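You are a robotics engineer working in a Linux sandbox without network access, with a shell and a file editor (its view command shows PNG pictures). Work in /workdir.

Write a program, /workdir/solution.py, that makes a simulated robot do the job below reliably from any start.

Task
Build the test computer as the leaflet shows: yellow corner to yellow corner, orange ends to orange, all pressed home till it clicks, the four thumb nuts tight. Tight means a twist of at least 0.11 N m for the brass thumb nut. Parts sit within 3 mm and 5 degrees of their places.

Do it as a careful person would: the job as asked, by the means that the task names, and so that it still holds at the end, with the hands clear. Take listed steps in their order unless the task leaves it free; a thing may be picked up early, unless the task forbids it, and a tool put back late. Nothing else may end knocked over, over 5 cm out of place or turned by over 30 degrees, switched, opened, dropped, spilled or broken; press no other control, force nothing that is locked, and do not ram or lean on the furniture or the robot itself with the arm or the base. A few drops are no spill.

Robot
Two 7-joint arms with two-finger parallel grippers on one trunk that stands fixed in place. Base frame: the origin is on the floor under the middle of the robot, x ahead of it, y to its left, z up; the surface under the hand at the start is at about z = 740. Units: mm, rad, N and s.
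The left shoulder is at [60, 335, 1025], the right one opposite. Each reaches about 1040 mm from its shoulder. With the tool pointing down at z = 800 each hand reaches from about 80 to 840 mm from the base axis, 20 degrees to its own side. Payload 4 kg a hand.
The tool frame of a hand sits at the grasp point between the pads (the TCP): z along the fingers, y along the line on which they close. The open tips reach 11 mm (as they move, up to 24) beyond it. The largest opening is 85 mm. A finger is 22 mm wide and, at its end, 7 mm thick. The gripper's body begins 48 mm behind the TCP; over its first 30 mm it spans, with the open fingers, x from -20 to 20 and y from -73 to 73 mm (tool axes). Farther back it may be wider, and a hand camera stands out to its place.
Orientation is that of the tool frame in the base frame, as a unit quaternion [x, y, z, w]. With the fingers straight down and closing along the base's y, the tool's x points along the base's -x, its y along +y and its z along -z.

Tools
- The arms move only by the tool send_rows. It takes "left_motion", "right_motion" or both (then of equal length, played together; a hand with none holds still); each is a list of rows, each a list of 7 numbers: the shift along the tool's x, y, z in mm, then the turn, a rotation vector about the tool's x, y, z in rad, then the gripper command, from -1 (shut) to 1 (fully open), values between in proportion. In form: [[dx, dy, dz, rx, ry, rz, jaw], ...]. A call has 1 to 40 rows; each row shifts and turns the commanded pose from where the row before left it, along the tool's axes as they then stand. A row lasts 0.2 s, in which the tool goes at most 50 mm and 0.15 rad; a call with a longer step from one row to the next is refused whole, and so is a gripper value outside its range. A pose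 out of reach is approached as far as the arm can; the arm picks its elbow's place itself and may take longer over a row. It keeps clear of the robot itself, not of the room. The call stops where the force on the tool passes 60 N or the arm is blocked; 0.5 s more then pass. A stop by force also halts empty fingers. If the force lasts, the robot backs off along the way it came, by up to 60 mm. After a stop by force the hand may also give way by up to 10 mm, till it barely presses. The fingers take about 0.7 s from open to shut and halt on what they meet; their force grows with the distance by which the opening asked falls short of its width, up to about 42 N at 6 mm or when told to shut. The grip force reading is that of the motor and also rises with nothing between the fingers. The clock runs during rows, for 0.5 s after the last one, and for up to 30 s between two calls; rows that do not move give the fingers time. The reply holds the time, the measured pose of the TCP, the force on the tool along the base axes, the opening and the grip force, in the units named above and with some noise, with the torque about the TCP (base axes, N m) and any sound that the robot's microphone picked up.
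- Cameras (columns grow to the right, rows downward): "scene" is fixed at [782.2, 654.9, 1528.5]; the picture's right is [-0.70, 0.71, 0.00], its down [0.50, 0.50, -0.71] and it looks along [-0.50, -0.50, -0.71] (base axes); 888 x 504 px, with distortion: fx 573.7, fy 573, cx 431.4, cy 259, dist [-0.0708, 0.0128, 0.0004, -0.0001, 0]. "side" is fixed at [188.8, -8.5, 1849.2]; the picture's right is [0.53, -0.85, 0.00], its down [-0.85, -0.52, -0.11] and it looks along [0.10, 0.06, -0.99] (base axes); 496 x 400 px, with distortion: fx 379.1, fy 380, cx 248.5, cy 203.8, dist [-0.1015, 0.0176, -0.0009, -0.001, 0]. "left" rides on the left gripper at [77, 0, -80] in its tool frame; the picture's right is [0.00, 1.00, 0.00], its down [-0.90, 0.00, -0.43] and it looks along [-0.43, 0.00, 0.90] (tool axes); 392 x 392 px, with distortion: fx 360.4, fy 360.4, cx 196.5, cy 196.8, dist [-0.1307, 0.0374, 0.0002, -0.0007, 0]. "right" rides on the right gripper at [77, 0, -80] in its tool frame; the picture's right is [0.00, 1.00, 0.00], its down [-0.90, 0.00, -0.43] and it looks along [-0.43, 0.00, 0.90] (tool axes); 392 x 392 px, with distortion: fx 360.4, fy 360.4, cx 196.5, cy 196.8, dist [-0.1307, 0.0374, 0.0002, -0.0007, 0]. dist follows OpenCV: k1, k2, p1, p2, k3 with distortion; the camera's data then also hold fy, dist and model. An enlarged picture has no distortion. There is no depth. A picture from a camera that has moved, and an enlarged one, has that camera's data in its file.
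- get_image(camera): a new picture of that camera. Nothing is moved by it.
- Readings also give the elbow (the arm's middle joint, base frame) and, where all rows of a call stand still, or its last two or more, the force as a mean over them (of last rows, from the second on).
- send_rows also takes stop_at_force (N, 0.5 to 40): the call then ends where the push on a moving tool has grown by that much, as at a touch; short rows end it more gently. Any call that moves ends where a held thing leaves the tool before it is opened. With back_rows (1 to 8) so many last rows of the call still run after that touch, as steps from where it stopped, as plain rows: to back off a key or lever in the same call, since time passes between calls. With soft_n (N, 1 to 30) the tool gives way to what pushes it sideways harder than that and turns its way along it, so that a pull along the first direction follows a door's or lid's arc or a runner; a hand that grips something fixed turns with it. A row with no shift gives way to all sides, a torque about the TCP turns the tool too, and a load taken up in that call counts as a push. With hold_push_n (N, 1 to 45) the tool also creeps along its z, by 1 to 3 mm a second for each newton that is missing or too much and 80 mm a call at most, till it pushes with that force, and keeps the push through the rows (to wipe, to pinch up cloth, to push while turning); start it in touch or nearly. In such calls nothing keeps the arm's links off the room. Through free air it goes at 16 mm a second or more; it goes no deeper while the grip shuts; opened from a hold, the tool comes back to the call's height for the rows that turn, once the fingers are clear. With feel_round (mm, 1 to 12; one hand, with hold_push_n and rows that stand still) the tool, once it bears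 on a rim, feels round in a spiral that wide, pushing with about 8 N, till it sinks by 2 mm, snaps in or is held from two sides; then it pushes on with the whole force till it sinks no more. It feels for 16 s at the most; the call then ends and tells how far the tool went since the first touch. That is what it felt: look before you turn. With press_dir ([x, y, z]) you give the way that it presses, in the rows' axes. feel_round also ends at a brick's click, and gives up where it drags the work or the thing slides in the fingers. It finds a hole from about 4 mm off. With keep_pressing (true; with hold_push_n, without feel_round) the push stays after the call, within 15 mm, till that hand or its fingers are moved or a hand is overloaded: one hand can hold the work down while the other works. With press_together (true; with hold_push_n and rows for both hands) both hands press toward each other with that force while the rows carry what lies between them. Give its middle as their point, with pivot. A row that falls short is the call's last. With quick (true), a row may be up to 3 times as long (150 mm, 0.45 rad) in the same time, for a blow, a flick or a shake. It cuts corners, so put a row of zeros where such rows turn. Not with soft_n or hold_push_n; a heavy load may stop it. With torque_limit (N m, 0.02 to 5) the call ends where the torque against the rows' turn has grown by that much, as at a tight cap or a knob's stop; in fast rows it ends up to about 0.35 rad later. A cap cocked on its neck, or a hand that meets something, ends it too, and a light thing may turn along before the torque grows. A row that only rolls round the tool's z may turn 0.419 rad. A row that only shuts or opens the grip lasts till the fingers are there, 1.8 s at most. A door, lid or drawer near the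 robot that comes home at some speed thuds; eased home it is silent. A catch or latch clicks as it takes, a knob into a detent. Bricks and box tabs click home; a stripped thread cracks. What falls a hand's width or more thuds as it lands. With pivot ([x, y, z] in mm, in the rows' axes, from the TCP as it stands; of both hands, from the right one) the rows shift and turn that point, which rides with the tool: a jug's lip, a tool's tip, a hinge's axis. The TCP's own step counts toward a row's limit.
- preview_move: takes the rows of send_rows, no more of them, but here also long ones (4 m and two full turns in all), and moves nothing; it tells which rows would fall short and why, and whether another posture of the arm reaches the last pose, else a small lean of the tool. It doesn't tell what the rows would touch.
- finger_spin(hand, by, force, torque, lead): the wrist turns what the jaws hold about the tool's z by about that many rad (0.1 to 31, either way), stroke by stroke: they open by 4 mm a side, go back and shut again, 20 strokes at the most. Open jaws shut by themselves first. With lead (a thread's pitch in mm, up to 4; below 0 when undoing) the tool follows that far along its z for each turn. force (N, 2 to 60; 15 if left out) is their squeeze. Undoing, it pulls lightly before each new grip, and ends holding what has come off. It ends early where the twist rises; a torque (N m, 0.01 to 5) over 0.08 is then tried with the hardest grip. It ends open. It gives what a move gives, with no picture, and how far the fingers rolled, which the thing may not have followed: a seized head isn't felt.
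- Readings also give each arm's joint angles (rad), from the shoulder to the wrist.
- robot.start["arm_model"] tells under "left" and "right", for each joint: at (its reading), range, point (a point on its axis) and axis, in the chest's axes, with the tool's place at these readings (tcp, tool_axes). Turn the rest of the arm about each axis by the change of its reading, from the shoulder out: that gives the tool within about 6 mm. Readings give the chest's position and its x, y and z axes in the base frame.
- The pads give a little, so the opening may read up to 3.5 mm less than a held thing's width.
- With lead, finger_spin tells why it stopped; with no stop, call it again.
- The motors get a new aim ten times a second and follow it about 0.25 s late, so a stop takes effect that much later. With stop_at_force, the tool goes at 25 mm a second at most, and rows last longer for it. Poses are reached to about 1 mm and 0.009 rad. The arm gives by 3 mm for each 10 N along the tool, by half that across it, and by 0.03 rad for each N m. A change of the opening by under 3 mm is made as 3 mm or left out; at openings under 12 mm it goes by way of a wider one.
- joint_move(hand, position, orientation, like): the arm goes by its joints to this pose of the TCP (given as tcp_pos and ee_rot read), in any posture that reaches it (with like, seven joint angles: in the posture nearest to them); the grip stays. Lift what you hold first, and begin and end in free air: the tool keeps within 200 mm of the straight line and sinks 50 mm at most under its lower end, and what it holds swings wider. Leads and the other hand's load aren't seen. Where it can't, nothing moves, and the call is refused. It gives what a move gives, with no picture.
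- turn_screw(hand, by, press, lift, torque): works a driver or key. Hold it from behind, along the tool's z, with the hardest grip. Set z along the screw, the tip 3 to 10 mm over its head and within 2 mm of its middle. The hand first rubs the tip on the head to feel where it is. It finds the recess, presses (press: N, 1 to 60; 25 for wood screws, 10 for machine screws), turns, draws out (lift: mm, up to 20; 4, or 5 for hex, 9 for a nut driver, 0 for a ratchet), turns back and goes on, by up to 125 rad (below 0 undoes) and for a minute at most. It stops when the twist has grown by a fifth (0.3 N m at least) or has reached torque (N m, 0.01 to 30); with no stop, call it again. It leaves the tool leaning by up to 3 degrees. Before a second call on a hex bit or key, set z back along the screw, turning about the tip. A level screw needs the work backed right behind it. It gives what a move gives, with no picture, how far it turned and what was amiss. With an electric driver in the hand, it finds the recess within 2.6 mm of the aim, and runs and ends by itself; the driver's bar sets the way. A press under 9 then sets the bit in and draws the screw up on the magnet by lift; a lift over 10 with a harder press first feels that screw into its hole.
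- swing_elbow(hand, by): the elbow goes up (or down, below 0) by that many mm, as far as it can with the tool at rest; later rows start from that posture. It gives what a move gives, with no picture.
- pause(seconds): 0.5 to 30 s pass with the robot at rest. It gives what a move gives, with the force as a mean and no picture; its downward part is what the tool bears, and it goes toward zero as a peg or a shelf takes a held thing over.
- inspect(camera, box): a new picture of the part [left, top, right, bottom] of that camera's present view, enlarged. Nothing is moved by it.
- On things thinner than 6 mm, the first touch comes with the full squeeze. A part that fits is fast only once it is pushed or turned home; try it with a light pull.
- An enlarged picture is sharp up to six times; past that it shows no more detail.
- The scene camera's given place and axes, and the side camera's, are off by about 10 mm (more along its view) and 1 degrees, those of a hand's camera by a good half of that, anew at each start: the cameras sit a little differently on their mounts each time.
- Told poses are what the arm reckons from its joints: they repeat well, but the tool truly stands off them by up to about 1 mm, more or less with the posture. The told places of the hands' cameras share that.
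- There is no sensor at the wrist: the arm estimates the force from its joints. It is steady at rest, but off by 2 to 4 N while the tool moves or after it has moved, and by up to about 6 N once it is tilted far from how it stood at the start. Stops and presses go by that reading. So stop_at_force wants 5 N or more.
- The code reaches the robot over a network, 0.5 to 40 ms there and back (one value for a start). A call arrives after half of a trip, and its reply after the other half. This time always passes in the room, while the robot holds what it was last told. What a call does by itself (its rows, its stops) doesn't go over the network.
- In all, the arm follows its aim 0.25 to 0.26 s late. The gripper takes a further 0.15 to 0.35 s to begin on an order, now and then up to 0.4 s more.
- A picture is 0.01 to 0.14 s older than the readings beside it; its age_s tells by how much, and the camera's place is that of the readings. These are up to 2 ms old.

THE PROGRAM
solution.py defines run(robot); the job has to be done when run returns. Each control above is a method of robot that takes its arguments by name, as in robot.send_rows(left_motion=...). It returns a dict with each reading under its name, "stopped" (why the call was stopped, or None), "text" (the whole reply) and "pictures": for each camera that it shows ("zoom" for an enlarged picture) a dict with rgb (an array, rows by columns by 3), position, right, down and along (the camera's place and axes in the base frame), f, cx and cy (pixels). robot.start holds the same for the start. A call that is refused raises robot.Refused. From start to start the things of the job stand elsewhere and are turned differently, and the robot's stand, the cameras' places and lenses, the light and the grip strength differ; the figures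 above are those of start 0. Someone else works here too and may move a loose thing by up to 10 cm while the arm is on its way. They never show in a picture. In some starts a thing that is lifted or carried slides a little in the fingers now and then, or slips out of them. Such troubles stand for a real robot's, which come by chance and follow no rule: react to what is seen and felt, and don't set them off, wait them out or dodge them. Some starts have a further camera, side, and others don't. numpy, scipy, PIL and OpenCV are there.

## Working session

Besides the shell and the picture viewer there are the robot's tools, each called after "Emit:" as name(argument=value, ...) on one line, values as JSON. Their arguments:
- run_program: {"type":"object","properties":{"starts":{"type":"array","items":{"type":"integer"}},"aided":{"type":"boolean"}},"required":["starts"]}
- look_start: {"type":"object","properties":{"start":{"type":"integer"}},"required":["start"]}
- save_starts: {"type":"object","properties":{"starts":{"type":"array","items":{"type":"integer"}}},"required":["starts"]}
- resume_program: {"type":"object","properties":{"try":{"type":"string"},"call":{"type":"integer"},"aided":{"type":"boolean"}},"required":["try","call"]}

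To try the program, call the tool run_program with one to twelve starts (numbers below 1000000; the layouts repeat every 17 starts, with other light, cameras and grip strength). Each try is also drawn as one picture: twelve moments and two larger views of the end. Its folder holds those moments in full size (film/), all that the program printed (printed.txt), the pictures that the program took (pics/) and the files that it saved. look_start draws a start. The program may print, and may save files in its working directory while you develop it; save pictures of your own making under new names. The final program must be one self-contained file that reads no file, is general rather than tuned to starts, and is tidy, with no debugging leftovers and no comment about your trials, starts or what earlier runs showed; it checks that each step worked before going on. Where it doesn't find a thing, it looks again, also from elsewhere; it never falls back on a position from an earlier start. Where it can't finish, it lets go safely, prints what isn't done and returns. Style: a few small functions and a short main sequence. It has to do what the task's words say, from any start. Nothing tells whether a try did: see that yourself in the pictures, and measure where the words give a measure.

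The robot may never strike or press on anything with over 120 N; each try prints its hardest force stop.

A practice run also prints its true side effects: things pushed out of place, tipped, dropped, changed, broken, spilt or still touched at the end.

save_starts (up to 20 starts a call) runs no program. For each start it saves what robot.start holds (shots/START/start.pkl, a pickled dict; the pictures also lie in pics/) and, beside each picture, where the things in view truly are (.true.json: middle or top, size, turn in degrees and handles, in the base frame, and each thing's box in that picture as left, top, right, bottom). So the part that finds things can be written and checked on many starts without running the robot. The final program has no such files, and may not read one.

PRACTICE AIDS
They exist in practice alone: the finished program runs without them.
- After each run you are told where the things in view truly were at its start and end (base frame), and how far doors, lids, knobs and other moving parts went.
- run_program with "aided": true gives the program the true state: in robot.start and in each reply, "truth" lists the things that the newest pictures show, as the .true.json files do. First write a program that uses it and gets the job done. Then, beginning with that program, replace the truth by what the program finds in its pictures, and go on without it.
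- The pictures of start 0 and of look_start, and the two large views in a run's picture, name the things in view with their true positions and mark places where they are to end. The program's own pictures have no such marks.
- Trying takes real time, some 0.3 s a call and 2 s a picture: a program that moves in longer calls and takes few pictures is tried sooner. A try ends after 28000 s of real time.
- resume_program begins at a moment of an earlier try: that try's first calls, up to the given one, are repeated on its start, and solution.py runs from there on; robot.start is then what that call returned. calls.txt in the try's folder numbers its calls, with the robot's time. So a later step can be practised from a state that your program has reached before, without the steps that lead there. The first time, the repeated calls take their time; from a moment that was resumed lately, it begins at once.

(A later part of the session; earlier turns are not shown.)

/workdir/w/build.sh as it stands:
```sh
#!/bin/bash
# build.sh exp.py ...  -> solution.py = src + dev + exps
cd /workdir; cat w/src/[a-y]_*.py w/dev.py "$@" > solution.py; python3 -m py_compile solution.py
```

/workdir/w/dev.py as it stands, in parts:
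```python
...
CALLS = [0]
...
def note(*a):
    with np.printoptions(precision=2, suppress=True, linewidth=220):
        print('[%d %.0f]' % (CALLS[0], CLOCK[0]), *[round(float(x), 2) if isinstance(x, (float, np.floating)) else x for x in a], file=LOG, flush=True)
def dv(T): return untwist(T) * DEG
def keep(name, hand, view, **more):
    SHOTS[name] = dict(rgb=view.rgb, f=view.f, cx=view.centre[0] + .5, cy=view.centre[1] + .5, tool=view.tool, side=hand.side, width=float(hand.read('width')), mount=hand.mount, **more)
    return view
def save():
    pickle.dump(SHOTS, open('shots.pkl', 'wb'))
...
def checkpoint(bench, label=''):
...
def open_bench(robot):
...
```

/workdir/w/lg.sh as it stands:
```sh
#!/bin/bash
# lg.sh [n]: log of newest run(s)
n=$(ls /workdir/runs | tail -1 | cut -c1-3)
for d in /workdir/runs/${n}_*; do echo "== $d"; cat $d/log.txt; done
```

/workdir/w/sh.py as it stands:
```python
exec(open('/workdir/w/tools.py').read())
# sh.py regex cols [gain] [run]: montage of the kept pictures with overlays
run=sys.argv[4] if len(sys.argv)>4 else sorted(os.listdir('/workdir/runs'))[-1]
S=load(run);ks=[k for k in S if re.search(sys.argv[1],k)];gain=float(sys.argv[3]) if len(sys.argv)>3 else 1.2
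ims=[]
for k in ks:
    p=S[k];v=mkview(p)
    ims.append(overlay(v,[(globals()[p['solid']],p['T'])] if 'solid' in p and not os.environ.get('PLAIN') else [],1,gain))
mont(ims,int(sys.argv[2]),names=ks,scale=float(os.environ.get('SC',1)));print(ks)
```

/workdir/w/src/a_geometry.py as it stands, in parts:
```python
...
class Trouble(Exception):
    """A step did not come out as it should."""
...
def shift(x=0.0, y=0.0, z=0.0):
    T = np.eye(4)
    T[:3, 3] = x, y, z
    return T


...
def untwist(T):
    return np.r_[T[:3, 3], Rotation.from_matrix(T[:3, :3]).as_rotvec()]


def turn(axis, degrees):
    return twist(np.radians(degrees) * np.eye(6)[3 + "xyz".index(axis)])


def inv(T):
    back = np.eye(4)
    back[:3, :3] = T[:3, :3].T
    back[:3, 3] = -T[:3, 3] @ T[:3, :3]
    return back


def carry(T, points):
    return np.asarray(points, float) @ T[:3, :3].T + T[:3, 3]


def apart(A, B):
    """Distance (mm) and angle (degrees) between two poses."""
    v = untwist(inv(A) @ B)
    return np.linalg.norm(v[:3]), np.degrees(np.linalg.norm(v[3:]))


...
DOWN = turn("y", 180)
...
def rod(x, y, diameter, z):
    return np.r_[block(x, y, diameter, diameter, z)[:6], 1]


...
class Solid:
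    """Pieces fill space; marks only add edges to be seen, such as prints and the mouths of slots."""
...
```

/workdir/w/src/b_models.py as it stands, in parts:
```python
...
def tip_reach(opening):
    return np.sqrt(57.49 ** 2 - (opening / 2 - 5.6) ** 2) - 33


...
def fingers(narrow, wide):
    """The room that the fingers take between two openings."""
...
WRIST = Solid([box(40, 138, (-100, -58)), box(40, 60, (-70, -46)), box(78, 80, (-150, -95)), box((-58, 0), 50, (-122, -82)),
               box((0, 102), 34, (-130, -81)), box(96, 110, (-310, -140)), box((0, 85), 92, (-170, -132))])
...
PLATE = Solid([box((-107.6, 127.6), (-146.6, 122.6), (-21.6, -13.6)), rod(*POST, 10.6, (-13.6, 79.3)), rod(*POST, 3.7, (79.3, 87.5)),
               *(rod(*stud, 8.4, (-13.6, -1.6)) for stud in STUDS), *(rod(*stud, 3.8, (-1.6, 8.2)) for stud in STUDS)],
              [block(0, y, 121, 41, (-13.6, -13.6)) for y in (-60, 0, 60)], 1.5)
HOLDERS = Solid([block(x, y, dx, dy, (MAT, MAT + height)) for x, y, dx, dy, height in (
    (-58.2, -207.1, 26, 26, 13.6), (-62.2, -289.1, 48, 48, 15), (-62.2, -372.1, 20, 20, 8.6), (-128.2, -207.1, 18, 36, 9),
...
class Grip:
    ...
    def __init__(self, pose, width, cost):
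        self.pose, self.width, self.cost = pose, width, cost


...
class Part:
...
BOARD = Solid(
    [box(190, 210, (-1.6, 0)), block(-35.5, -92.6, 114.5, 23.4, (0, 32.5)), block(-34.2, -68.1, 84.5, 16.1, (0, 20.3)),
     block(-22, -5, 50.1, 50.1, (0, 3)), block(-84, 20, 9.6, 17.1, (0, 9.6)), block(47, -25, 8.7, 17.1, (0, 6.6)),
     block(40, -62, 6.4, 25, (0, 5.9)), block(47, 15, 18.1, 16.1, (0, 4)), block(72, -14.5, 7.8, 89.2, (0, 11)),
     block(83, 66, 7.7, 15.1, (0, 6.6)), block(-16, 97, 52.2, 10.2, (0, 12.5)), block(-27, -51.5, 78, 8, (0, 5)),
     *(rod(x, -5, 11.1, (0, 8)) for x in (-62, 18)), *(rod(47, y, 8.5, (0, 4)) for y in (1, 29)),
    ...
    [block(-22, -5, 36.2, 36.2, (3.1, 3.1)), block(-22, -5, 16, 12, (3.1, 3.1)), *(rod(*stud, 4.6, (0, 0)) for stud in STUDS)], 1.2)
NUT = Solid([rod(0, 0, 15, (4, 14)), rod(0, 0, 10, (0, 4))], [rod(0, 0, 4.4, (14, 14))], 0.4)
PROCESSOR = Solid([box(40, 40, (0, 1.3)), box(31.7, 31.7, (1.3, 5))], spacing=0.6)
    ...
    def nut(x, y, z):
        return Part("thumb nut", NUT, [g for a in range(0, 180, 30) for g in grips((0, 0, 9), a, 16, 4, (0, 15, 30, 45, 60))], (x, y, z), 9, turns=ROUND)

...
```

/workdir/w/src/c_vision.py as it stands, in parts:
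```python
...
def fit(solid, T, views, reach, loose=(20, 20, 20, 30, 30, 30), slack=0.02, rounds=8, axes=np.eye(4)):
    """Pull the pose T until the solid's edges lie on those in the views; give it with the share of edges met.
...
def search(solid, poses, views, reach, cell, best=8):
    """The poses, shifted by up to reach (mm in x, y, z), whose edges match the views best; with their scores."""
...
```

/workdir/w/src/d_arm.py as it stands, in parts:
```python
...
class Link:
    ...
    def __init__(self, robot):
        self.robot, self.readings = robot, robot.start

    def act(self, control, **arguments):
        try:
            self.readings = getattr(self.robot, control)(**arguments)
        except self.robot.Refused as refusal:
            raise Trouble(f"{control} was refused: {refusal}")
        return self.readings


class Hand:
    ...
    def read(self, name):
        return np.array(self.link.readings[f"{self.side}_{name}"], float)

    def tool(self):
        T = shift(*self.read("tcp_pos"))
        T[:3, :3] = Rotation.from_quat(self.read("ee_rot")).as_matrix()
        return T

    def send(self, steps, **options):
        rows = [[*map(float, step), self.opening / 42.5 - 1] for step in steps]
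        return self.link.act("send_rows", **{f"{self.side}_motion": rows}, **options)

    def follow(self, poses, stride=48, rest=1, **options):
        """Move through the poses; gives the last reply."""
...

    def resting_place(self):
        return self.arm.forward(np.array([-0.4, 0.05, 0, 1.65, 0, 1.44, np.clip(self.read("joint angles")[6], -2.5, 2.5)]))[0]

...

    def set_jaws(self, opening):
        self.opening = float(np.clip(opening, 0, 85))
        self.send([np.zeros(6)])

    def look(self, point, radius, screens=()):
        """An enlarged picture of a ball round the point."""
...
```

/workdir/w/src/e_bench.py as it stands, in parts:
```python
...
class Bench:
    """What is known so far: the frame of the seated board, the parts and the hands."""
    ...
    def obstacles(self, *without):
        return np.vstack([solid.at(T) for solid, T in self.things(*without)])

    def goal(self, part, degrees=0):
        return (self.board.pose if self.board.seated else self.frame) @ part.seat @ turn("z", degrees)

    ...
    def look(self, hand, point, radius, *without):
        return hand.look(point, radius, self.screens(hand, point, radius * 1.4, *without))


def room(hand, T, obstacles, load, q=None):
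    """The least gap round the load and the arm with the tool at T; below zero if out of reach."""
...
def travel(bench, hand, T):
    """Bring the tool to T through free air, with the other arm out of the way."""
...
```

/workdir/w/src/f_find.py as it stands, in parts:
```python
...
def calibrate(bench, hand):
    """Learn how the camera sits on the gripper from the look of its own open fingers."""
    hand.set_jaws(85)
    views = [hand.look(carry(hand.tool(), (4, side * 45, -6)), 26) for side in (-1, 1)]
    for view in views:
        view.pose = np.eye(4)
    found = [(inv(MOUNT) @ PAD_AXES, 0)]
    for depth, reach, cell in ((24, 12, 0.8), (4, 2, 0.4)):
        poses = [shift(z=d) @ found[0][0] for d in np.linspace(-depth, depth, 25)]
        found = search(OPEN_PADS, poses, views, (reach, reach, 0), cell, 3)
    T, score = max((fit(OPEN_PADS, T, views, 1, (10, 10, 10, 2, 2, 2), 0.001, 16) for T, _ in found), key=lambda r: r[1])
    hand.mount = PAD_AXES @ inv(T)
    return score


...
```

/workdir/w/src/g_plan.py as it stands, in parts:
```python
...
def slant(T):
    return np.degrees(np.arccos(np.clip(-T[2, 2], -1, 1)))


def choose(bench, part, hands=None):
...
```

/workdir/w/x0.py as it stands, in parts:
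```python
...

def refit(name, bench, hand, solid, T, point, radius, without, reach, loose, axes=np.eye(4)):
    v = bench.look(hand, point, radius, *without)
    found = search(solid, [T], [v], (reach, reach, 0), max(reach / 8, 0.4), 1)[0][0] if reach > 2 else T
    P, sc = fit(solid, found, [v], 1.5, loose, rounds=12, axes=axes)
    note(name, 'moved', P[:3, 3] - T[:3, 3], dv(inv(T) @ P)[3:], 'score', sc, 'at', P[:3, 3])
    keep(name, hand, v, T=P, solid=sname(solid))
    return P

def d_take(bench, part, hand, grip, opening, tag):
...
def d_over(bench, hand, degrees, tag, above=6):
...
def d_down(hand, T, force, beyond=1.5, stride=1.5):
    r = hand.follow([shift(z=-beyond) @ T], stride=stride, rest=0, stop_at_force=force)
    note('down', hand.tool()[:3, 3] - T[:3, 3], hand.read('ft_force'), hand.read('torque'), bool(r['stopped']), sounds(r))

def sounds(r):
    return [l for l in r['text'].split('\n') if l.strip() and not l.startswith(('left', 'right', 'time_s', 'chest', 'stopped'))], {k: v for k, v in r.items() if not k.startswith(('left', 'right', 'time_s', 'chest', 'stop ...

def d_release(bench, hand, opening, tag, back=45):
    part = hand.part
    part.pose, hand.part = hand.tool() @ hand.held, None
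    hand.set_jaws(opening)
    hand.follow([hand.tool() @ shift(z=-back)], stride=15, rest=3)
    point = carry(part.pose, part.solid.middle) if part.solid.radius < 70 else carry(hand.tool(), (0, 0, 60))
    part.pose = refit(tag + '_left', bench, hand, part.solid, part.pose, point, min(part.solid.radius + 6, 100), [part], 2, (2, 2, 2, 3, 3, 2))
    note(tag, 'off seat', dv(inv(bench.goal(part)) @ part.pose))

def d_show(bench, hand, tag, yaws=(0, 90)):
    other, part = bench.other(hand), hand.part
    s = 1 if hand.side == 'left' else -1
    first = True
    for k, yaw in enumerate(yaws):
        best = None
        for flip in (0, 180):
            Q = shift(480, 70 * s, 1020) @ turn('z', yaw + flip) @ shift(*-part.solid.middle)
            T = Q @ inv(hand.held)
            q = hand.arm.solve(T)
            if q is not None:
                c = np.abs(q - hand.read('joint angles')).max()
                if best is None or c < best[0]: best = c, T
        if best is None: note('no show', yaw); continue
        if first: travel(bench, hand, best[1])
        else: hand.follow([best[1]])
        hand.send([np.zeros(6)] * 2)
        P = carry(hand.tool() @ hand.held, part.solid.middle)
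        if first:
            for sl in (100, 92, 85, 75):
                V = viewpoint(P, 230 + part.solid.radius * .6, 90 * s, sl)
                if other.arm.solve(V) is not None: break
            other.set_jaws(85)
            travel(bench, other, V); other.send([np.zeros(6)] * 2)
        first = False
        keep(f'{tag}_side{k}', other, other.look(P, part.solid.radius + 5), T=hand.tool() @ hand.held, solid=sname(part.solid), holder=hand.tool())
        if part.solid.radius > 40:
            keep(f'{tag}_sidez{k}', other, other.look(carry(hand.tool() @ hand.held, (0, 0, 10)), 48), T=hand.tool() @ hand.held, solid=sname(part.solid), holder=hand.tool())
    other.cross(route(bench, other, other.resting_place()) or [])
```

View /workdir/w/a.png

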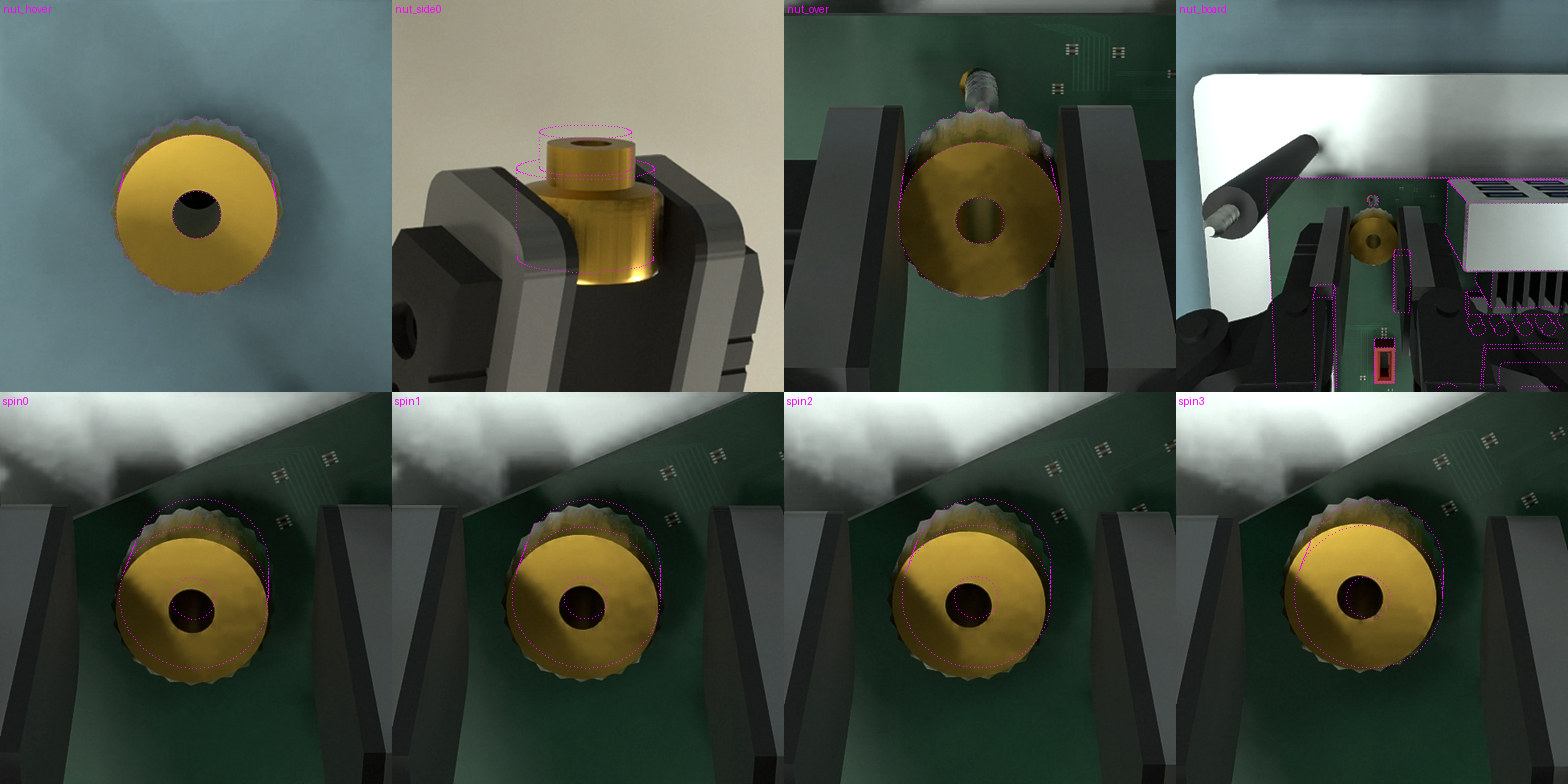

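```bash
cd /workdir; python3 - <<'EOF'
p='/workdir/w/src/b_models.py'; s=open(p).read()
s=s.replace("rod(0, 0, 10, (0, 4))]","rod(0, 0, 9.5, (0, 4))]")
open(p,'w').write(s)
EOF
cat > w/e7.py <<'EOF'
def yaw(hand): 
    T = hand.tool(); return np.degrees(np.arctan2(T[1, 0], T[0, 0]))
def run(robot):
    bench, resumed = open_bench(robot)
    L, R = bench.hands
    try:
        part = bench.parts[2]
        part.pose, bench.parts[3].pose = bench.parts[3].pose, part.pose
        part.pose = shift(268, 132, 751)
        for p in bench.parts:
            if p is not part and p.pose is not None and apart(p.pose, part.pose)[0] < 5: p.pose = None
        part.grips = [g for g in part.grips if slant(g.pose) < 1]
        cost, hand, grip, a, deg, b = choose(bench, part)
        d_take(bench, part, hand, grip, a, 'nut')
        T = d_over(bench, hand, deg, 'nut')
        d_down(hand, T, 6)
        checkpoint(bench, 'nut on')
        note(yaw(hand))
        for by in (0.5, 1, 2, 4, 31, 31, 31):
            r = bench.link.act('finger_spin', hand=hand.side, by=by, force=15, torque=0.15, lead=0.7)
            note('spin', by, hand.tool()[:3, 3] - T[:3, 3], yaw(hand), hand.read('width'), r['stopped'], sounds(r)[0])
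            P = bench.goal(part)
            keep(f'spin{CALLS[0]}', hand, bench.look(hand, carry(P, (0, 0, 10)), 20), T=P, solid='NUT')
            if 'truth' in r: note([t for t in r['truth'] if 'nut' in t['name']])
            if r['stopped'] and 'rose' in r['stopped']: break
        r = robot.get_image(camera=hand.side); note(r.get('truth'))
    except Exception:
        note(traceback.format_exc())
    save()
EOF
w/build.sh w/x0.py w/e7.py
```

```text
(no output)
```

Emit:
resume_program(try="013_start13", call=28, aided=true)

```text
start 13: the program ran to its end; ended at 231 s after 34 calls; force stops 0; side effects: rig nut3 is still touched; picture: runs/016_start13/film.png
truly, at the start (base frame, mm): green mainboard middle [458.0, 285.0, 782.0], turned -90.0 degrees; processor middle [340.0, -190.0, 767.0], turned -90.0 degrees; brass thumb nut middle [256.0, 276.0, 758.0], turned 178.0 degrees; brass thumb nut middle [297.0, 281.0, 758.0], turned -134.0 degrees; brass thumb nut middle [240.0, 366.0, 758.0], turned 1.0 degrees; brass thumb nut middle [268.0, 132.0, 758.0], turned 78.0 degrees; socket frame middle [336.0, -272.0, 764.0], turned -90.0 degrees; chipset heat sink middle [336.0, -355.0, 765.0], turned -90.0 degrees; wireless module middle [226.0, -408.0, 752.0], turned -122.0 degrees; security module middle [270.0, -245.0, 769.0], turned -90.0 degrees; beeper module middle [257.0, -422.0, 745.0], turned -91.0 degrees; boot stick middle [270.0, -355.0, 778.0], turned -90.0 degrees; white memory module middle [443.0, -336.0, 769.0], turned -90.0 degrees; white memory module middle [443.0, -384.0, 769.0], turned -90.0 degrees; tower cooler middle [453.0, -195.0, 808.0], turned -90.0 degrees; cooler fan middle [453.0, -278.0,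 792.0], turned -90.0 degrees
truly, at the end (base frame, mm): green mainboard middle [398.0, 17.0, 794.0], turned -90.0 degrees; processor middle [340.0, -190.0, 767.0], turned -90.0 degrees; brass thumb nut middle [256.0, 276.0, 758.0], turned 178.0 degrees; brass thumb nut middle [297.0, 281.0, 758.0], turned -134.0 degrees; brass thumb nut middle [240.0, 366.0, 758.0], turned 1.0 degrees; brass thumb nut middle [484.0, 113.0, 786.0], turned 127.0 degrees; socket frame middle [336.0, -272.0, 764.0], turned -90.0 degrees; chipset heat sink middle [336.0, -355.0, 765.0], turned -90.0 degrees; wireless module middle [225.0, -408.0, 751.0], turned -122.0 degrees; security module middle [270.0, -245.0, 769.0], turned -90.0 degrees; beeper module middle [257.0, -422.0, 745.0], turned -91.0 degrees; boot stick middle [270.0, -355.0, 778.0], turned -90.0 degrees; white memory module middle [443.0, -336.0, 769.0], turned -90.0 degrees; white memory module middle [443.0, -384.0, 769.0], turned -90.0 degrees; tower cooler middle [453.0, -195.0, 808.0], turned -90.0 degrees; cooler fan middle [453.0, -278.0, 792.0], turned -90.0 degrees
```

```bash
cd /workdir; w/lg.sh | cut -c1-900; python3 w/sh.py 'side|over|board|spin' 5
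```

```text
== /workdir/runs/016_start13
[0 0] resumed /workdir/runs/013_start13/state_28_28.30.pkl 28.3
[34 42] nut_hover moved [-0.16  0.21 -0.16] [ 0.26 -0.45  0.  ] score 0.6 at [267.84 132.21 750.84]
[36 45] at grip [-0.01  0.38 -0.03  0.08  0.12  0.  ] None
[37 46] gripped 15.5 35.6 [ 0.4 -0.1  0.3]
[38 48] lifted 15.5 [-0.3  0.8 -1.9] [-0.1  -0.15  0.04]
[39 48] nut_lifted in hand [-0.42 -0.1   0.5  -0.57 -0.83  0.11] 0.68
[43 53] nut_over in hand [-0.71 -0.1   0.89 -0.62 -0.85  0.11] 0.57
[44 53] nut_board moved [-0.39  0.01  0.08] [ 0. -0. -0.] score 0.56 at [398.52  17.49 778.1 ]
[46 57] down [0.24 0.75 7.7 ] [ 0.1 -0.4  1.3] [ 0.16 -0.14  0.04] True ([], {'truth': [{'name': 'green mainboard', 'centre': [398.0, 17.0, 794.0], 'size': [210.0, 190.0, 34.0], 'yaw': -90.0, 'tilt': 0, 'foot_top_z': [777.0, 811.0]}, {'name': 'processor', 'centre': [340.0, -190.0, 767.0], 'size': [40.0, 40.0, 5.0], 'yaw': -90.0, 'tilt': 0, 'foot_top_z': [765.0, 770.0]}, {'name': 'brass thumb nut', 'centre': [256.0, 276.0, 758.0], 'size': [16.0, 16.0, 14.0], 'yaw': 178.0, 'tilt': 0, 'foot_top_z': [751.0, 765.0]}, {'name': 'brass thumb nut', 'centre': [297.0, 281.0, 758.0], 'size': [16.0, 16.0, 14.0], 'yaw': -135.0, 'tilt': 0, 'foot_top_z': [751.0, 765.0]}, {'name': 'brass thumb nut', 'centre': [240.0, 366.0, 758.0], 'size': [16.0, 16.0, 14.0], 'yaw': 0.0, 'tilt': 0, 'foot_top_z': [751.0, 765.0]}, {'name': 'brass thumb nut', 'centre': [485.0, 115.0, 795.0], 'size': [16.0, 16.0, 14.0], 'yaw
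[47 58] CHECKPOINT nut on call 47
[47 58] 60.25
[48 63] spin 0.5 [0.34 0.05 7.7 ] 31.32 24.8 None ['fingers rolled: 0.506', 'strokes: 1']
[49 63] [{'name': 'brass thumb nut', 'centre': [256.0, 276.0, 758.0], 'size': [16.0, 16.0, 14.0], 'yaw': 178.0, 'tilt': 0, 'foot_top_z': [751.0, 765.0]}, {'name': 'brass thumb nut', 'centre': [297.0, 281.0, 758.0], 'size': [16.0, 16.0, 14.0], 'yaw': -135.0, 'tilt': 0, 'foot_top_z': [751.0, 765.0]}, {'name': 'brass thumb nut', 'centre': [240.0, 366.0, 758.0], 'size': [16.0, 16.0, 14.0], 'yaw': 0.0, 'tilt': 0, 'foot_top_z': [751.0, 765.0]}, {'name': 'brass thumb nut', 'centre': [484.0, 113.0, 790.0], 'size': [16.0, 16.0, 14.0], 'yaw': 107.0, 'tilt': 0, 'foot_top_z': [783.0, 797.0]}]
[50 69] spin 1 [ 0.24 -1.55  7.6 ] -25.76 24.8 None ['fingers rolled: 0.995', 'strokes: 1']
[51 69] [{'name': 'brass thumb nut', 'centre': [256.0, 276.0, 758.0], 'size': [16.0, 16.0, 14.0], 'yaw': 178.0, 'tilt': 0, 'foot_top_z': [751.0, 765.0]}, {'name': 'brass thumb nut', 'centre': [297.0, 281.0, 758.0], 'size': [16.0, 16.0, 14.0], 'yaw': -134.0, 'tilt': 0, 'foot_top_z': [751.0, 765.0]}, {'name': 'brass thumb nut', 'centre': [240.0, 366.0, 758.0], 'size': [16.0, 16.0, 14.0], 'yaw': 1.0, 'tilt': 0, 'foot_top_z': [751.0, 765.0]}, {'name': 'brass thumb nut', 'centre': [484.0, 113.0, 790.0], 'size': [16.0, 16.0, 14.0], 'yaw': 50.0, 'tilt': 0, 'foot_top_z': [783.0, 797.0]}]
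[52 84] spin 2 [-1.06 -1.85  7.1 ] -79.77 24.4 None ['fingers rolled: 2.007', 'strokes: 3']
[53 84] [{'name': 'brass thumb nut', 'centre': [256.0, 276.0, 758.0], 'size': [16.0, 16.0, 14.0], 'yaw': 178.0, 'tilt': 0, 'foot_top_z': [751.0, 765.0]}, {'name': 'brass thumb nut', 'centre': [297.0, 281.0, 758.0], 'size': [16.0, 16.0, 14.0], 'yaw': -134.0, 'tilt': 0, 'foot_top_z': [751.0, 765.0]}, {'name': 'brass thumb nut', 'centre': [240.0, 366.0, 758.0], 'size': [16.0, 16.0, 14.0], 'yaw': 1.0, 'tilt': 0, 'foot_top_z': [751.0, 765.0]}, {'name': 'brass thumb nut', 'centre': [484.0, 113.0, 789.0], 'size': [16.0, 16.0, 14.0], 'yaw': -64.0, 'tilt': 0, 'foot_top_z': [782.0, 796.0]}]
[54 104] spin 4 [-1.16 -1.45  6.6 ] -127.9 24.4 None ['fingers rolled: 3.997', 'strokes: 2']
[55 104] [{'name': 'brass thumb nut', 'centre': [256.0, 276.0, 758.0], 'size': [16.0, 16.0, 14.0], 'yaw': 178.0, 'tilt': 0, 'foot_top_z': [751.0, 765.0]}, {'name': 'brass thumb nut', 'centre': [297.0, 281.0, 758.0], 'size': [16.0, 16.0, 14.0], 'yaw': -135.0, 'tilt': 0, 'foot_top_z': [751.0, 765.0]}, {'name': 'brass thumb nut', 'centre': [240.0, 366.0, 758.0], 'size': [16.0, 16.0, 14.0], 'yaw': 0.0, 'tilt': 0, 'foot_top_z': [751.0, 765.0]}, {'name': 'brass thumb nut', 'centre': [484.0, 113.0, 789.0], 'size': [16.0, 16.0, 14.0], 'yaw': 67.0, 'tilt': 0, 'foot_top_z': [782.0, 796.0]}]
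[56 175] spin 31 [-0.96 -0.85  5.6 ] -138.64 24.4 None ['fingers rolled: 15.882', 'strokes: 6']
[57 175] [{'name': 'brass thumb nut', 'centre': [256.0, 276.0, 758.0], 'size': [16.0, 16.0, 14.0], 'yaw': 178.0, 'tilt': 0, 'foot_top_z': [751.0, 765.0]}, {'name': 'brass thumb nut', 'centre': [297.0, 281.0, 758.0], 'size': [16.0, 16.0, 14.0], 'yaw': -134.0, 'tilt': 0, 'foot_top_z': [751.0, 765.0]}, {'name': 'brass thumb nut', 'centre': [240.0, 366.0, 758.0], 'size': [16.0, 16.0, 14.0], 'yaw': 1.0, 'tilt': 0, 'foot_top_z': [751.0, 765.0]}, {'name': 'brass thumb nut', 'centre': [484.0, 113.0, 787.0], 'size': [16.0, 16.0, 14.0], 'yaw': -123.0, 'tilt': 0, 'foot_top_z': [780.0, 794.0]}]
[58 229] spin 31 [-1.16 -1.35  7.9 ] -11.6 0.0 the grip shut on nothing ['fingers rolled: 7.854', 'strokes: 4']
[59 229] [{'name': 'brass thumb nut', 'centre': [256.0, 276.0, 758.0], 'size': [16.0, 16.0, 14.0], 'yaw': 178.0, 'tilt': 0, 'foot_top_z': [751.0, 765.0]}, {'name': 'brass thumb nut', 'centre': [297.0, 281.0, 758.0], 'size': [16.0, 16.0, 14.0], 'yaw': -134.0, 'tilt': 0, 'foot_top_z': [751.0, 765.0]}, {'name': 'brass thumb nut', 'centre': [240.0, 366.0, 758.0], 'size': [16.0, 16.0, 14.0], 'yaw': 1.0, 'tilt': 0, 'foot_top_z': [751.0, 765.0]}, {'name': 'brass thumb nut', 'centre': [484.0, 113.0, 786.0], 'size': [16.0, 16.0, 14.0], 'yaw': 127.0, 'tilt': 0, 'foot_top_z': [779.0, 793.0]}]
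[60 231] spin 31 [-1.16 -1.35  7.9 ] -11.6 0.0 the jaws are shut, and hold nothing ['fingers rolled: 0.0', 'strokes: 0']
[61 231] [{'name': 'brass thumb nut', 'centre': [256.0, 276.0, 758.0], 'size': [16.0, 16.0, 14.0], 'yaw': 178.0, 'tilt': 0, 'foot_top_z': [751.0, 765.0]}, {'name': 'brass thumb nut', 'centre': [297.0, 281.0, 758.0], 'size': [16.0, 16.0, 14.0], 'yaw': -134.0, 'tilt': 0, 'foot_top_z': [751.0, 765.0]}, {'name': 'brass thumb nut', 'centre': [240.0, 366.0, 758.0], 'size': [16.0, 16.0, 14.0], 'yaw': 1.0, 'tilt': 0, 'foot_top_z': [751.0, 765.0]}, {'name': 'brass thumb nut', 'centre': [484.0, 113.0, 786.0], 'size': [16.0, 16.0, 14.0], 'yaw': 127.0, 'tilt': 0, 'foot_top_z': [779.0, 793.0]}]
[61 231] [{'name': 'green mainboard', 'centre': [398.0, 17.0, 794.0], 'size': [210.0, 190.0, 34.0], 'yaw': -90.0, 'tilt': 0, 'foot_top_z': [777.0, 811.0]}, {'name': 'processor', 'centre': [340.0, -190.0, 767.0], 'size': [40.0, 40.0, 5.0], 'yaw': -90.0, 'tilt': 0, 'foot_top_z': [765.0, 770.0]}, {'name': 'brass thumb nut', 'centre': [256.0, 276.0, 758.0], 'size': [16.0, 16.0, 14.0], 'yaw': 178.0, 'tilt': 0, 'foot_top_z': [751.0, 765.0]}, {'name': 'brass thumb nut', 'centre': [297.0, 281.0, 758.0], 'size': [16.0, 16.0, 14.0], 'yaw': -134.0, 'tilt': 0, 'foot_top_z': [751.0, 765.0]}, {'name': 'brass thumb nut', 'centre': [240.0, 366.0, 758.0], 'size': [16.0, 16.0, 14.0], 'yaw': 1.0, 'tilt': 0, 'foot_top_z': [751.0, 765.0]}, {'name': 'brass thumb nut', 'centre': [484.0, 113.0, 786.0], 'size': [16.0, 16.0, 14.0], 'yaw': 127.0, 'tilt': 0, 'foot_top_z': [779.0, 793.0]}, {'name': 'socket frame', '
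['nut_hover', 'nut_over', 'nut_board', 'spin48', 'spin50', 'spin52', 'spin54', 'spin56', 'spin58', 'spin60']
```

```bash
cd /workdir
SC=1.3 python3 w/sh.py 'over|board|spin48' 3
```

```text
['nut_hover', 'nut_over', 'nut_board', 'spin48']
```

View /workdir/w/a.png

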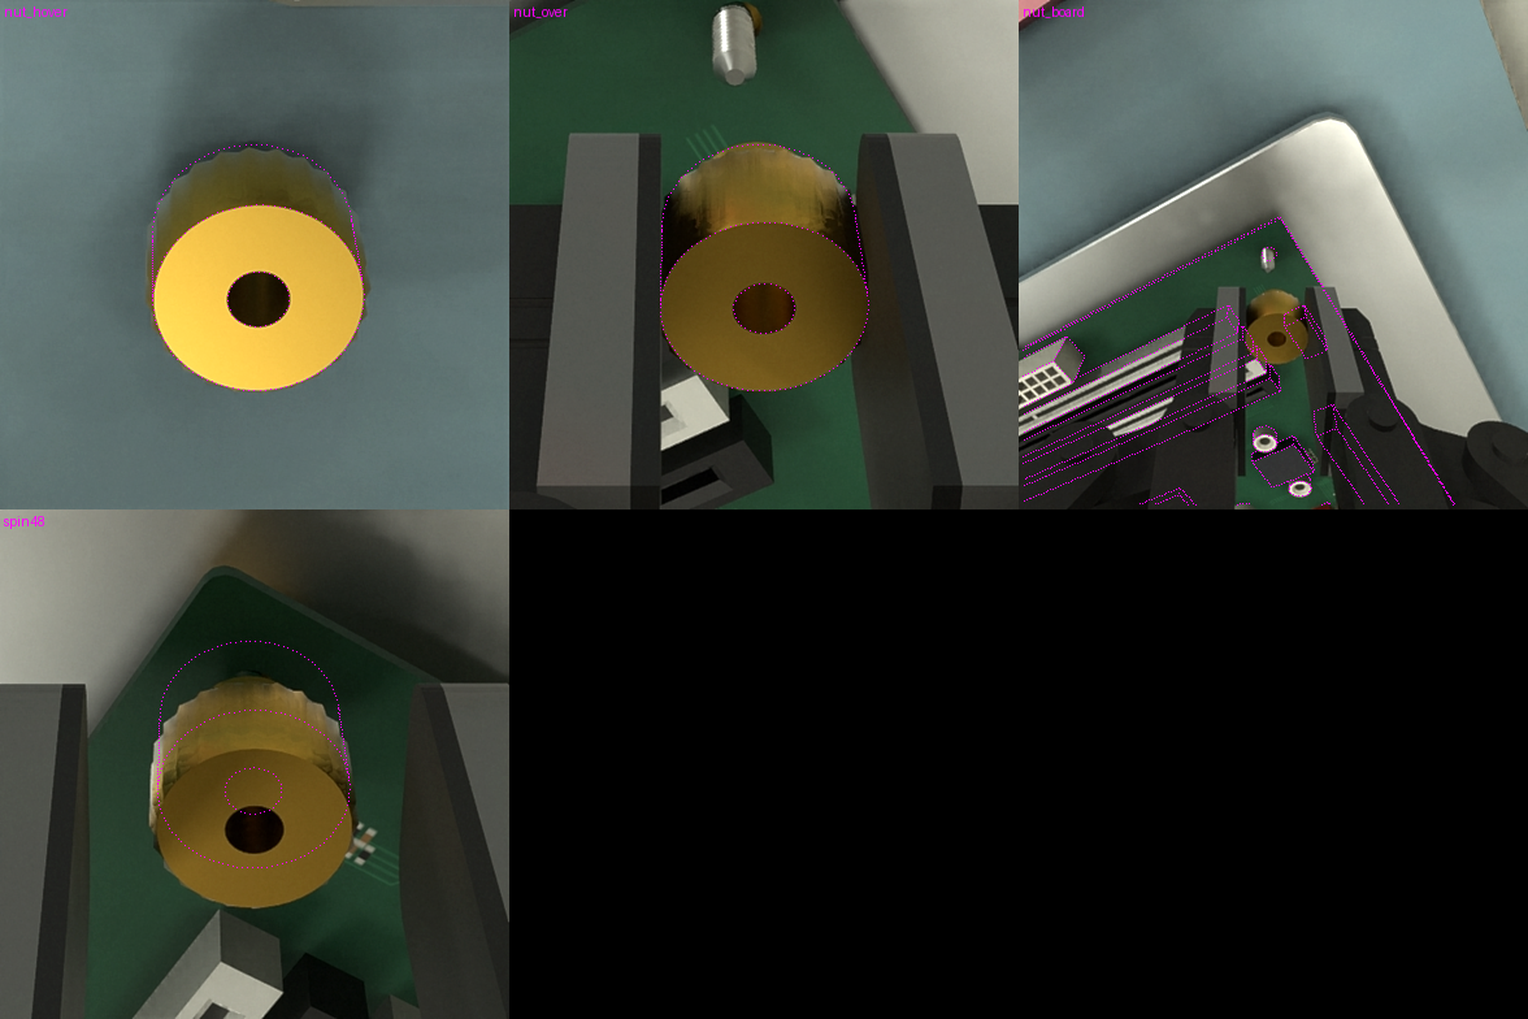

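```bash
cd /workdir; python3 - <<'EOF'
p='/workdir/w/src/d_arm.py'; s=open(p).read()
s=s.replace('''    def resting_place(self):''','''    def settle(self, T):
        """Go to T in a straight line and take out what is left of the error."""
        for _ in range(3):
            self.follow([T], stride=12)
            distance, angle = apart(self.tool(), T)
            if distance < 0.35 and angle < 0.3:
                break

    def feel(self, T, force, stride=1.2):
        """Creep toward T till the push has grown by force; tells whether it did."""
        return bool(self.follow([T], stride, rest=0, stop_at_force=force)["stopped"])

    def resting_place(self):''')
s=s.replace('''    def set_jaws(self, opening):
        self.opening = float(np.clip(opening, 0, 85))
        self.send([np.zeros(6)])
''','''    def set_jaws(self, opening):
        if opening != self.opening:
            self.opening = float(opening)
            self.send([np.zeros(6)])
''')
s=s.replace('''        self.robot, self.readings = robot, robot.start
''','''        self.robot, self.readings, self.clicks = robot, robot.start, 0
''')
s=s.replace('''            raise Trouble(f"{control} was refused: {refusal}")
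''','''            raise Trouble(f"{control} was refused: {refusal}")
        self.clicks += self.readings["text"].count("click")
''')
open(p,'w').write(s)

p='/workdir/w/src/b_models.py'; s=open(p).read()
s=s.replace('HOLDERS = ','STUD = Solid([rod(0, 0, 3.8, (0, 8.2))], [rod(0, 0, 1.7, (10.4, 10.4))], 0.25)\nHOLDERS = ')
open(p,'w').write(s)

p='/workdir/w/src/f_find.py'; s=open(p).read()
s+='''

def refit(bench, hand, solid, T, loose, reach=1.5, without=(), axes=np.eye(4), focus=None):
    """Look at a solid that is within reach mm of T; gives its fitted pose and the score of the fit."""
    point, radius = focus or (carry(T, solid.middle), solid.radius + reach + 3)
    view = bench.look(hand, point, radius, *without)
    if reach > 2:
        T = search(solid, [T], [view], (reach, reach, 0), max(reach / 8, 0.4), 1)[0][0]
    return fit(solid, T, [view], min(reach, 2), loose, rounds=12, axes=axes)
'''
open(p,'w').write(s)
EOF
cat > w/src/h_skills.py <<'EOF'


# ---------------------------------------------------------------- taking, fitting and tightening

RESTING, FIXED = (5, 5, 0.05, 1, 1, 5), (1, 1, 0.1, 0.1, 0.1, 0.2)


def take(bench, hand, part, grip, opening):
    travel(bench, hand, part.pose @ grip.pose @ shift(z=-50))
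    hand.set_jaws(opening)
    part.pose, score = refit(bench, hand, part.solid, part.pose, RESTING, 5, [part])
    T = part.pose @ grip.pose
    hand.settle(T @ shift(z=-grip.depth))
    if hand.feel(T, 9, 3):
        raise Trouble(f"the fingers met something at the {part.name}")
    hand.set_jaws(0)
    if not -4 < hand.read("width") - grip.width < 3:
        raise Trouble(f"the fingers missed the {part.name}")
    hand.part, hand.grip, hand.held, part.pose = part, grip, inv(grip.pose), None
    hand.held[[0, 2], 3] += (inv(hand.tool()) @ T)[[0, 2], 3]
    hand.follow([shift(z=part.travel + 4) @ T], stride=6, rest=0)
    hand.follow([shift(z=part.travel + 40) @ T], stride=24)


def check_hold(bench, hand):
    part, tool = hand.part, hand.tool()
    T, score = refit(bench, hand, part.solid, tool @ hand.held, (2, 0.5, 0.05, 1, 2, 0.5), 2, [part], tool)
    hand.held = inv(tool) @ T


def aim(bench, hand, degrees):
    """Hover over the held part's place and find that place anew; gives the tool's pose for it."""
    part = hand.part
    travel(bench, hand, shift(z=part.travel + 18) @ bench.goal(part, degrees) @ inv(hand.held))
    hand.follow([])
    check_hold(bench, hand)
    goal = bench.goal(part, degrees)
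    if part.solid is NUT:
        goal, score = refit(bench, hand, STUD, goal, (2, 2, 0.05, 0.1, 0.1, 0.1), 2.5, [bench.board, PLATE])
    elif part is not bench.board:
        bench.board.pose, score = refit(bench, hand, BOARD, bench.board.pose, FIXED, 1.5, [bench.board], focus=(goal[:3, 3], 60))
        goal = bench.goal(part, degrees)
    return goal @ inv(hand.held)


def let_go(bench, hand, opening):
    part, tool = hand.part, hand.tool()
    part.pose, hand.part = tool @ hand.held, None
    hand.set_jaws(opening)
    hand.follow([tool @ shift(z=-12)], stride=6, rest=0)
    hand.follow([tool @ shift(z=-50)], stride=20, rest=2)


def free_swing(hand, pose, obstacles):
    """The longest run of upright grips that the hand can roll through clockwise round a nut."""
    load = [(fingers(14, 24), np.eye(4)), (WRIST, np.eye(4))]
    poses = [pose @ turn("z", -a) @ shift(z=7.8 + tip_reach(16)) @ DOWN for a in range(0, 360, 8)]
    free = [room(hand, T, obstacles, load) > 2.5 for T in poses]
    runs = [[T for _, T in run] for ok, run in itertools.groupby(zip(free * 2, poses * 2), key=lambda pair: pair[0]) if ok]
    return max(runs, key=len, default=[])[:33]


def tighten(bench, hand, nut):
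    pose = shift(*nut.pose[:2, 3], bench.goal(nut)[2, 3])
    swing = free_swing(hand, pose, bench.obstacles(nut))
    travel(bench, hand, shift(z=30) @ swing[0])
    hand.set_jaws(24)
    nut.pose, score = refit(bench, hand, NUT, nut.pose, (2, 2, 0.05, 0.1, 0.1, 0.1), 3, [nut])
    start = shift(*(nut.pose - pose)[:2, 3]) @ swing[0]
    hand.settle(start)
    angle = np.radians(8 * (len(swing) - 1))
    n = int(angle / 0.41) + 1
    shut, wide = 14 / 42.5 - 1, 24 / 42.5 - 1
    for stroke in range(int(60 / angle)):
        rows = [[0, 0, 0, 0, 0, 0, shut]] + [[0, 0, 0, 0, 0, angle / n, shut]] * n
        stopped = bench.link.act("send_rows", **{f"{hand.side}_motion": rows}, torque_limit=0.08)["stopped"]
        back = -untwist(inv(start) @ hand.tool())[5] % -(2 * np.pi) if stopped else -angle
        rows = [[0, 0, 0, 0, 0, 0, wide]] + [[0, 0, 0, 0, 0, back / n, wide]] * n
        bench.link.act("send_rows", **{f"{hand.side}_motion": rows})
        if stopped:
            break
    hand.settle(start)
    bench.link.act("finger_spin", hand=hand.side, by=1, force=20, torque=0.16, lead=0.7)
    hand.opening = 24.5
    hand.follow([shift(z=40) @ hand.tool()], stride=15, rest=2)
EOF
python3 - <<'EOF'
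p='/workdir/w/src/b_models.py'; s=open(p).read()
s=s.replace("self.pose, self.width, self.cost = pose, width, cost","self.pose, self.width, self.cost, self.depth = pose, width, cost, 20")
open(p,'w').write(s)
p='/workdir/w/src/f_find.py'; s=open(p).read()
s=s.replace("    hand.set_jaws(85)\n    views","    hand.opening = 85\n    hand.follow([])\n    views")
open(p,'w').write(s)
EOF
cat >> w/dev.py <<'EOF'
def sname(solid): return next((k for k, v in globals().items() if v is solid), '?')
_refit, _look = refit, Bench.look
LAST = []
def look_(self, hand, *a):
    v = _look(self, hand, *a); LAST[:] = [v]; return v
Bench.look = look_
def refit(bench, hand, solid, T, loose, reach=1.5, without=(), axes=np.eye(4), focus=None):
    P, sc = _refit(bench, hand, solid, T, loose, reach, without, axes, focus)
    who = sys._getframe(1).f_code.co_name
    m = carry(P, solid.middle) - carry(T, solid.middle)
    note('  refit', who, sname(solid), 'moved', m @ axes[:3, :3], dv(P @ inv(T))[3:] @ axes[:3, :3], 'score', sc, 'at', P[:3, 3])
    keep('%d_%s_%s' % (CALLS[0], who, sname(solid)), hand, LAST[0], T=P, solid=sname(solid))
    return P, sc
EOF
cat > w/e7.py <<'EOF'
def run(robot):
    bench, resumed = open_bench(robot)
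    L, R = bench.hands
    try:
        for part in bench.parts[1:4]:
            if part.seated: continue
            cost, hand, grip, a, deg, b = choose(bench, part)
            note(part.name, hand.side, slant(grip.pose), a, b)
            take(bench, hand, part, grip, a)
            T = aim(bench, hand, deg)
            hand.settle(shift(z=12) @ T)
            st = hand.feel(shift(z=2) @ T, 7)
            note('down', st, hand.tool()[:3, 3] - T[:3, 3])
            let_go(bench, hand, b)
            checkpoint(bench, 'nut on')
            tighten(bench, hand, part)
            part.pose, sc = refit(bench, hand, NUT, shift(*part.pose[:2, 3], bench.goal(part)[2, 3]), (.05, .05, 3, .1, .1, .1), 2, [part])
            note('height', part.pose[2, 3] - bench.goal(part)[2, 3])
            part.seated = True
            checkpoint(bench, 'nut tight')
    except Exception:
        note(traceback.format_exc())
    save()
EOF
python3 - <<'EOF'
s=open('/workdir/w/x0.py').read()
a=s.index('def refit('); b=s.index('def sounds')
s=s[:a]+s[b:]
a=s.index('def d_release'); b=s.index('def d_show')
s=s[:a]+s[b:]
open('/workdir/w/x0.py','w').write(s)
EOF
w/build.sh w/x0.py w/e7.py
```

```text
(no output)
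```

Emit:
resume_program(try="013_start13", call=28)

```text
start 13: the program ran to its end; ended at 63 s after 24 calls; force stops 0; side effects: none; picture: runs/017_start13/film.png
truly, at the start (base frame, mm): green mainboard middle [458.0, 285.0, 782.0], turned -90.0 degrees; processor middle [340.0, -190.0, 767.0], turned -90.0 degrees; brass thumb nut middle [256.0, 276.0, 758.0], turned 178.0 degrees; brass thumb nut middle [297.0, 281.0, 758.0], turned -134.0 degrees; brass thumb nut middle [240.0, 366.0, 758.0], turned 1.0 degrees; brass thumb nut middle [268.0, 132.0, 758.0], turned 78.0 degrees; socket frame middle [336.0, -272.0, 764.0], turned -90.0 degrees; chipset heat sink middle [336.0, -355.0, 765.0], turned -90.0 degrees; wireless module middle [226.0, -408.0, 752.0], turned -122.0 degrees; security module middle [270.0, -245.0, 769.0], turned -90.0 degrees; beeper module middle [257.0, -422.0, 745.0], turned -91.0 degrees; boot stick middle [270.0, -355.0, 778.0], turned -90.0 degrees; white memory module middle [443.0, -336.0, 769.0], turned -90.0 degrees; white memory module middle [443.0, -384.0, 769.0], turned -90.0 degrees; tower cooler middle [453.0, -195.0, 808.0], turned -90.0 degrees; cooler fan middle [453.0, -278.0, 792.0], turned -90.0 degrees
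truly, at the end (base frame, mm): green mainboard middle [398.0, 17.0, 794.0], turned -90.0 degrees; processor middle [340.0, -190.0, 767.0], turned -90.0 degrees; brass thumb nut middle [256.0, 276.0, 758.0], turned 178.0 degrees; brass thumb nut middle [450.0, -79.0, 790.0], turned -135.0 degrees; brass thumb nut middle [240.0, 366.0, 758.0], turned 0.0 degrees; brass thumb nut middle [268.0, 132.0, 758.0], turned 78.0 degrees; socket frame middle [336.0, -272.0, 764.0], turned -90.0 degrees; chipset heat sink middle [336.0, -355.0, 765.0], turned -90.0 degrees; wireless module middle [226.0, -408.0, 752.0], turned -122.0 degrees; security module middle [270.0, -245.0, 769.0], turned -90.0 degrees; beeper module middle [257.0, -422.0, 745.0], turned -91.0 degrees; boot stick middle [270.0, -355.0, 778.0], turned -90.0 degrees; white memory module middle [443.0, -336.0, 769.0], turned -90.0 degrees; white memory module middle [443.0, -384.0, 769.0], turned -90.0 degrees; tower cooler middle [453.0, -195.0, 808.0], turned -90.0 degrees; cooler fan middle [453.0, -278.0, 792.0], turned -90.0 degrees
```

```bash
cd /workdir; w/lg.sh | cut -c1-300; grep -E 'torque_limit|finger_spin' runs/017*/raw.txt | sed 's/q \[[^]]*\]//; s/left joints allow[^]]*\]//; s/right joints allow[^]]*\]//' | cut -c1-260 | awk 'NR<4 || /stopped/'
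```

```text
== /workdir/runs/017_start13
[0 0] resumed /workdir/runs/013_start13/state_28_28.30.pkl 28.3
[28 0] thumb nut right 0.0 30 30
[34 42]   refit take NUT moved [-0.09  0.22 -0.  ] [-0.2  -0.55 -0.  ] score 0.53 at [296.98 281.2  751.  ]
[43 54]   refit check_hold NUT moved [0.02 0.07 0.  ] [-0.39 -0.31 -0.  ] score 0.7 at [449.38 -78.74 803.69]
[44 54]   refit aim STUD moved [-0.83 -0.01 -0.  ] [-0.  0.  0.] score 0.3 at [449.99 -78.58 777.96]
[48 59] down True [ 0.06 -0.23  4.64]
[52 63] CHECKPOINT nut on call 52
[52 63] Traceback (most recent call last):
  File "solution.py", line 1024, in run
    tighten(bench, hand, part)
    ~~~~~~~^^^^^^^^^^^^^^^^^^^
  File "solution.py", line 871, in tighten
    travel(bench, hand, shift(z=30) @ swing[0])
                                      ~~~~~^^^
IndexError: list index out of range
```

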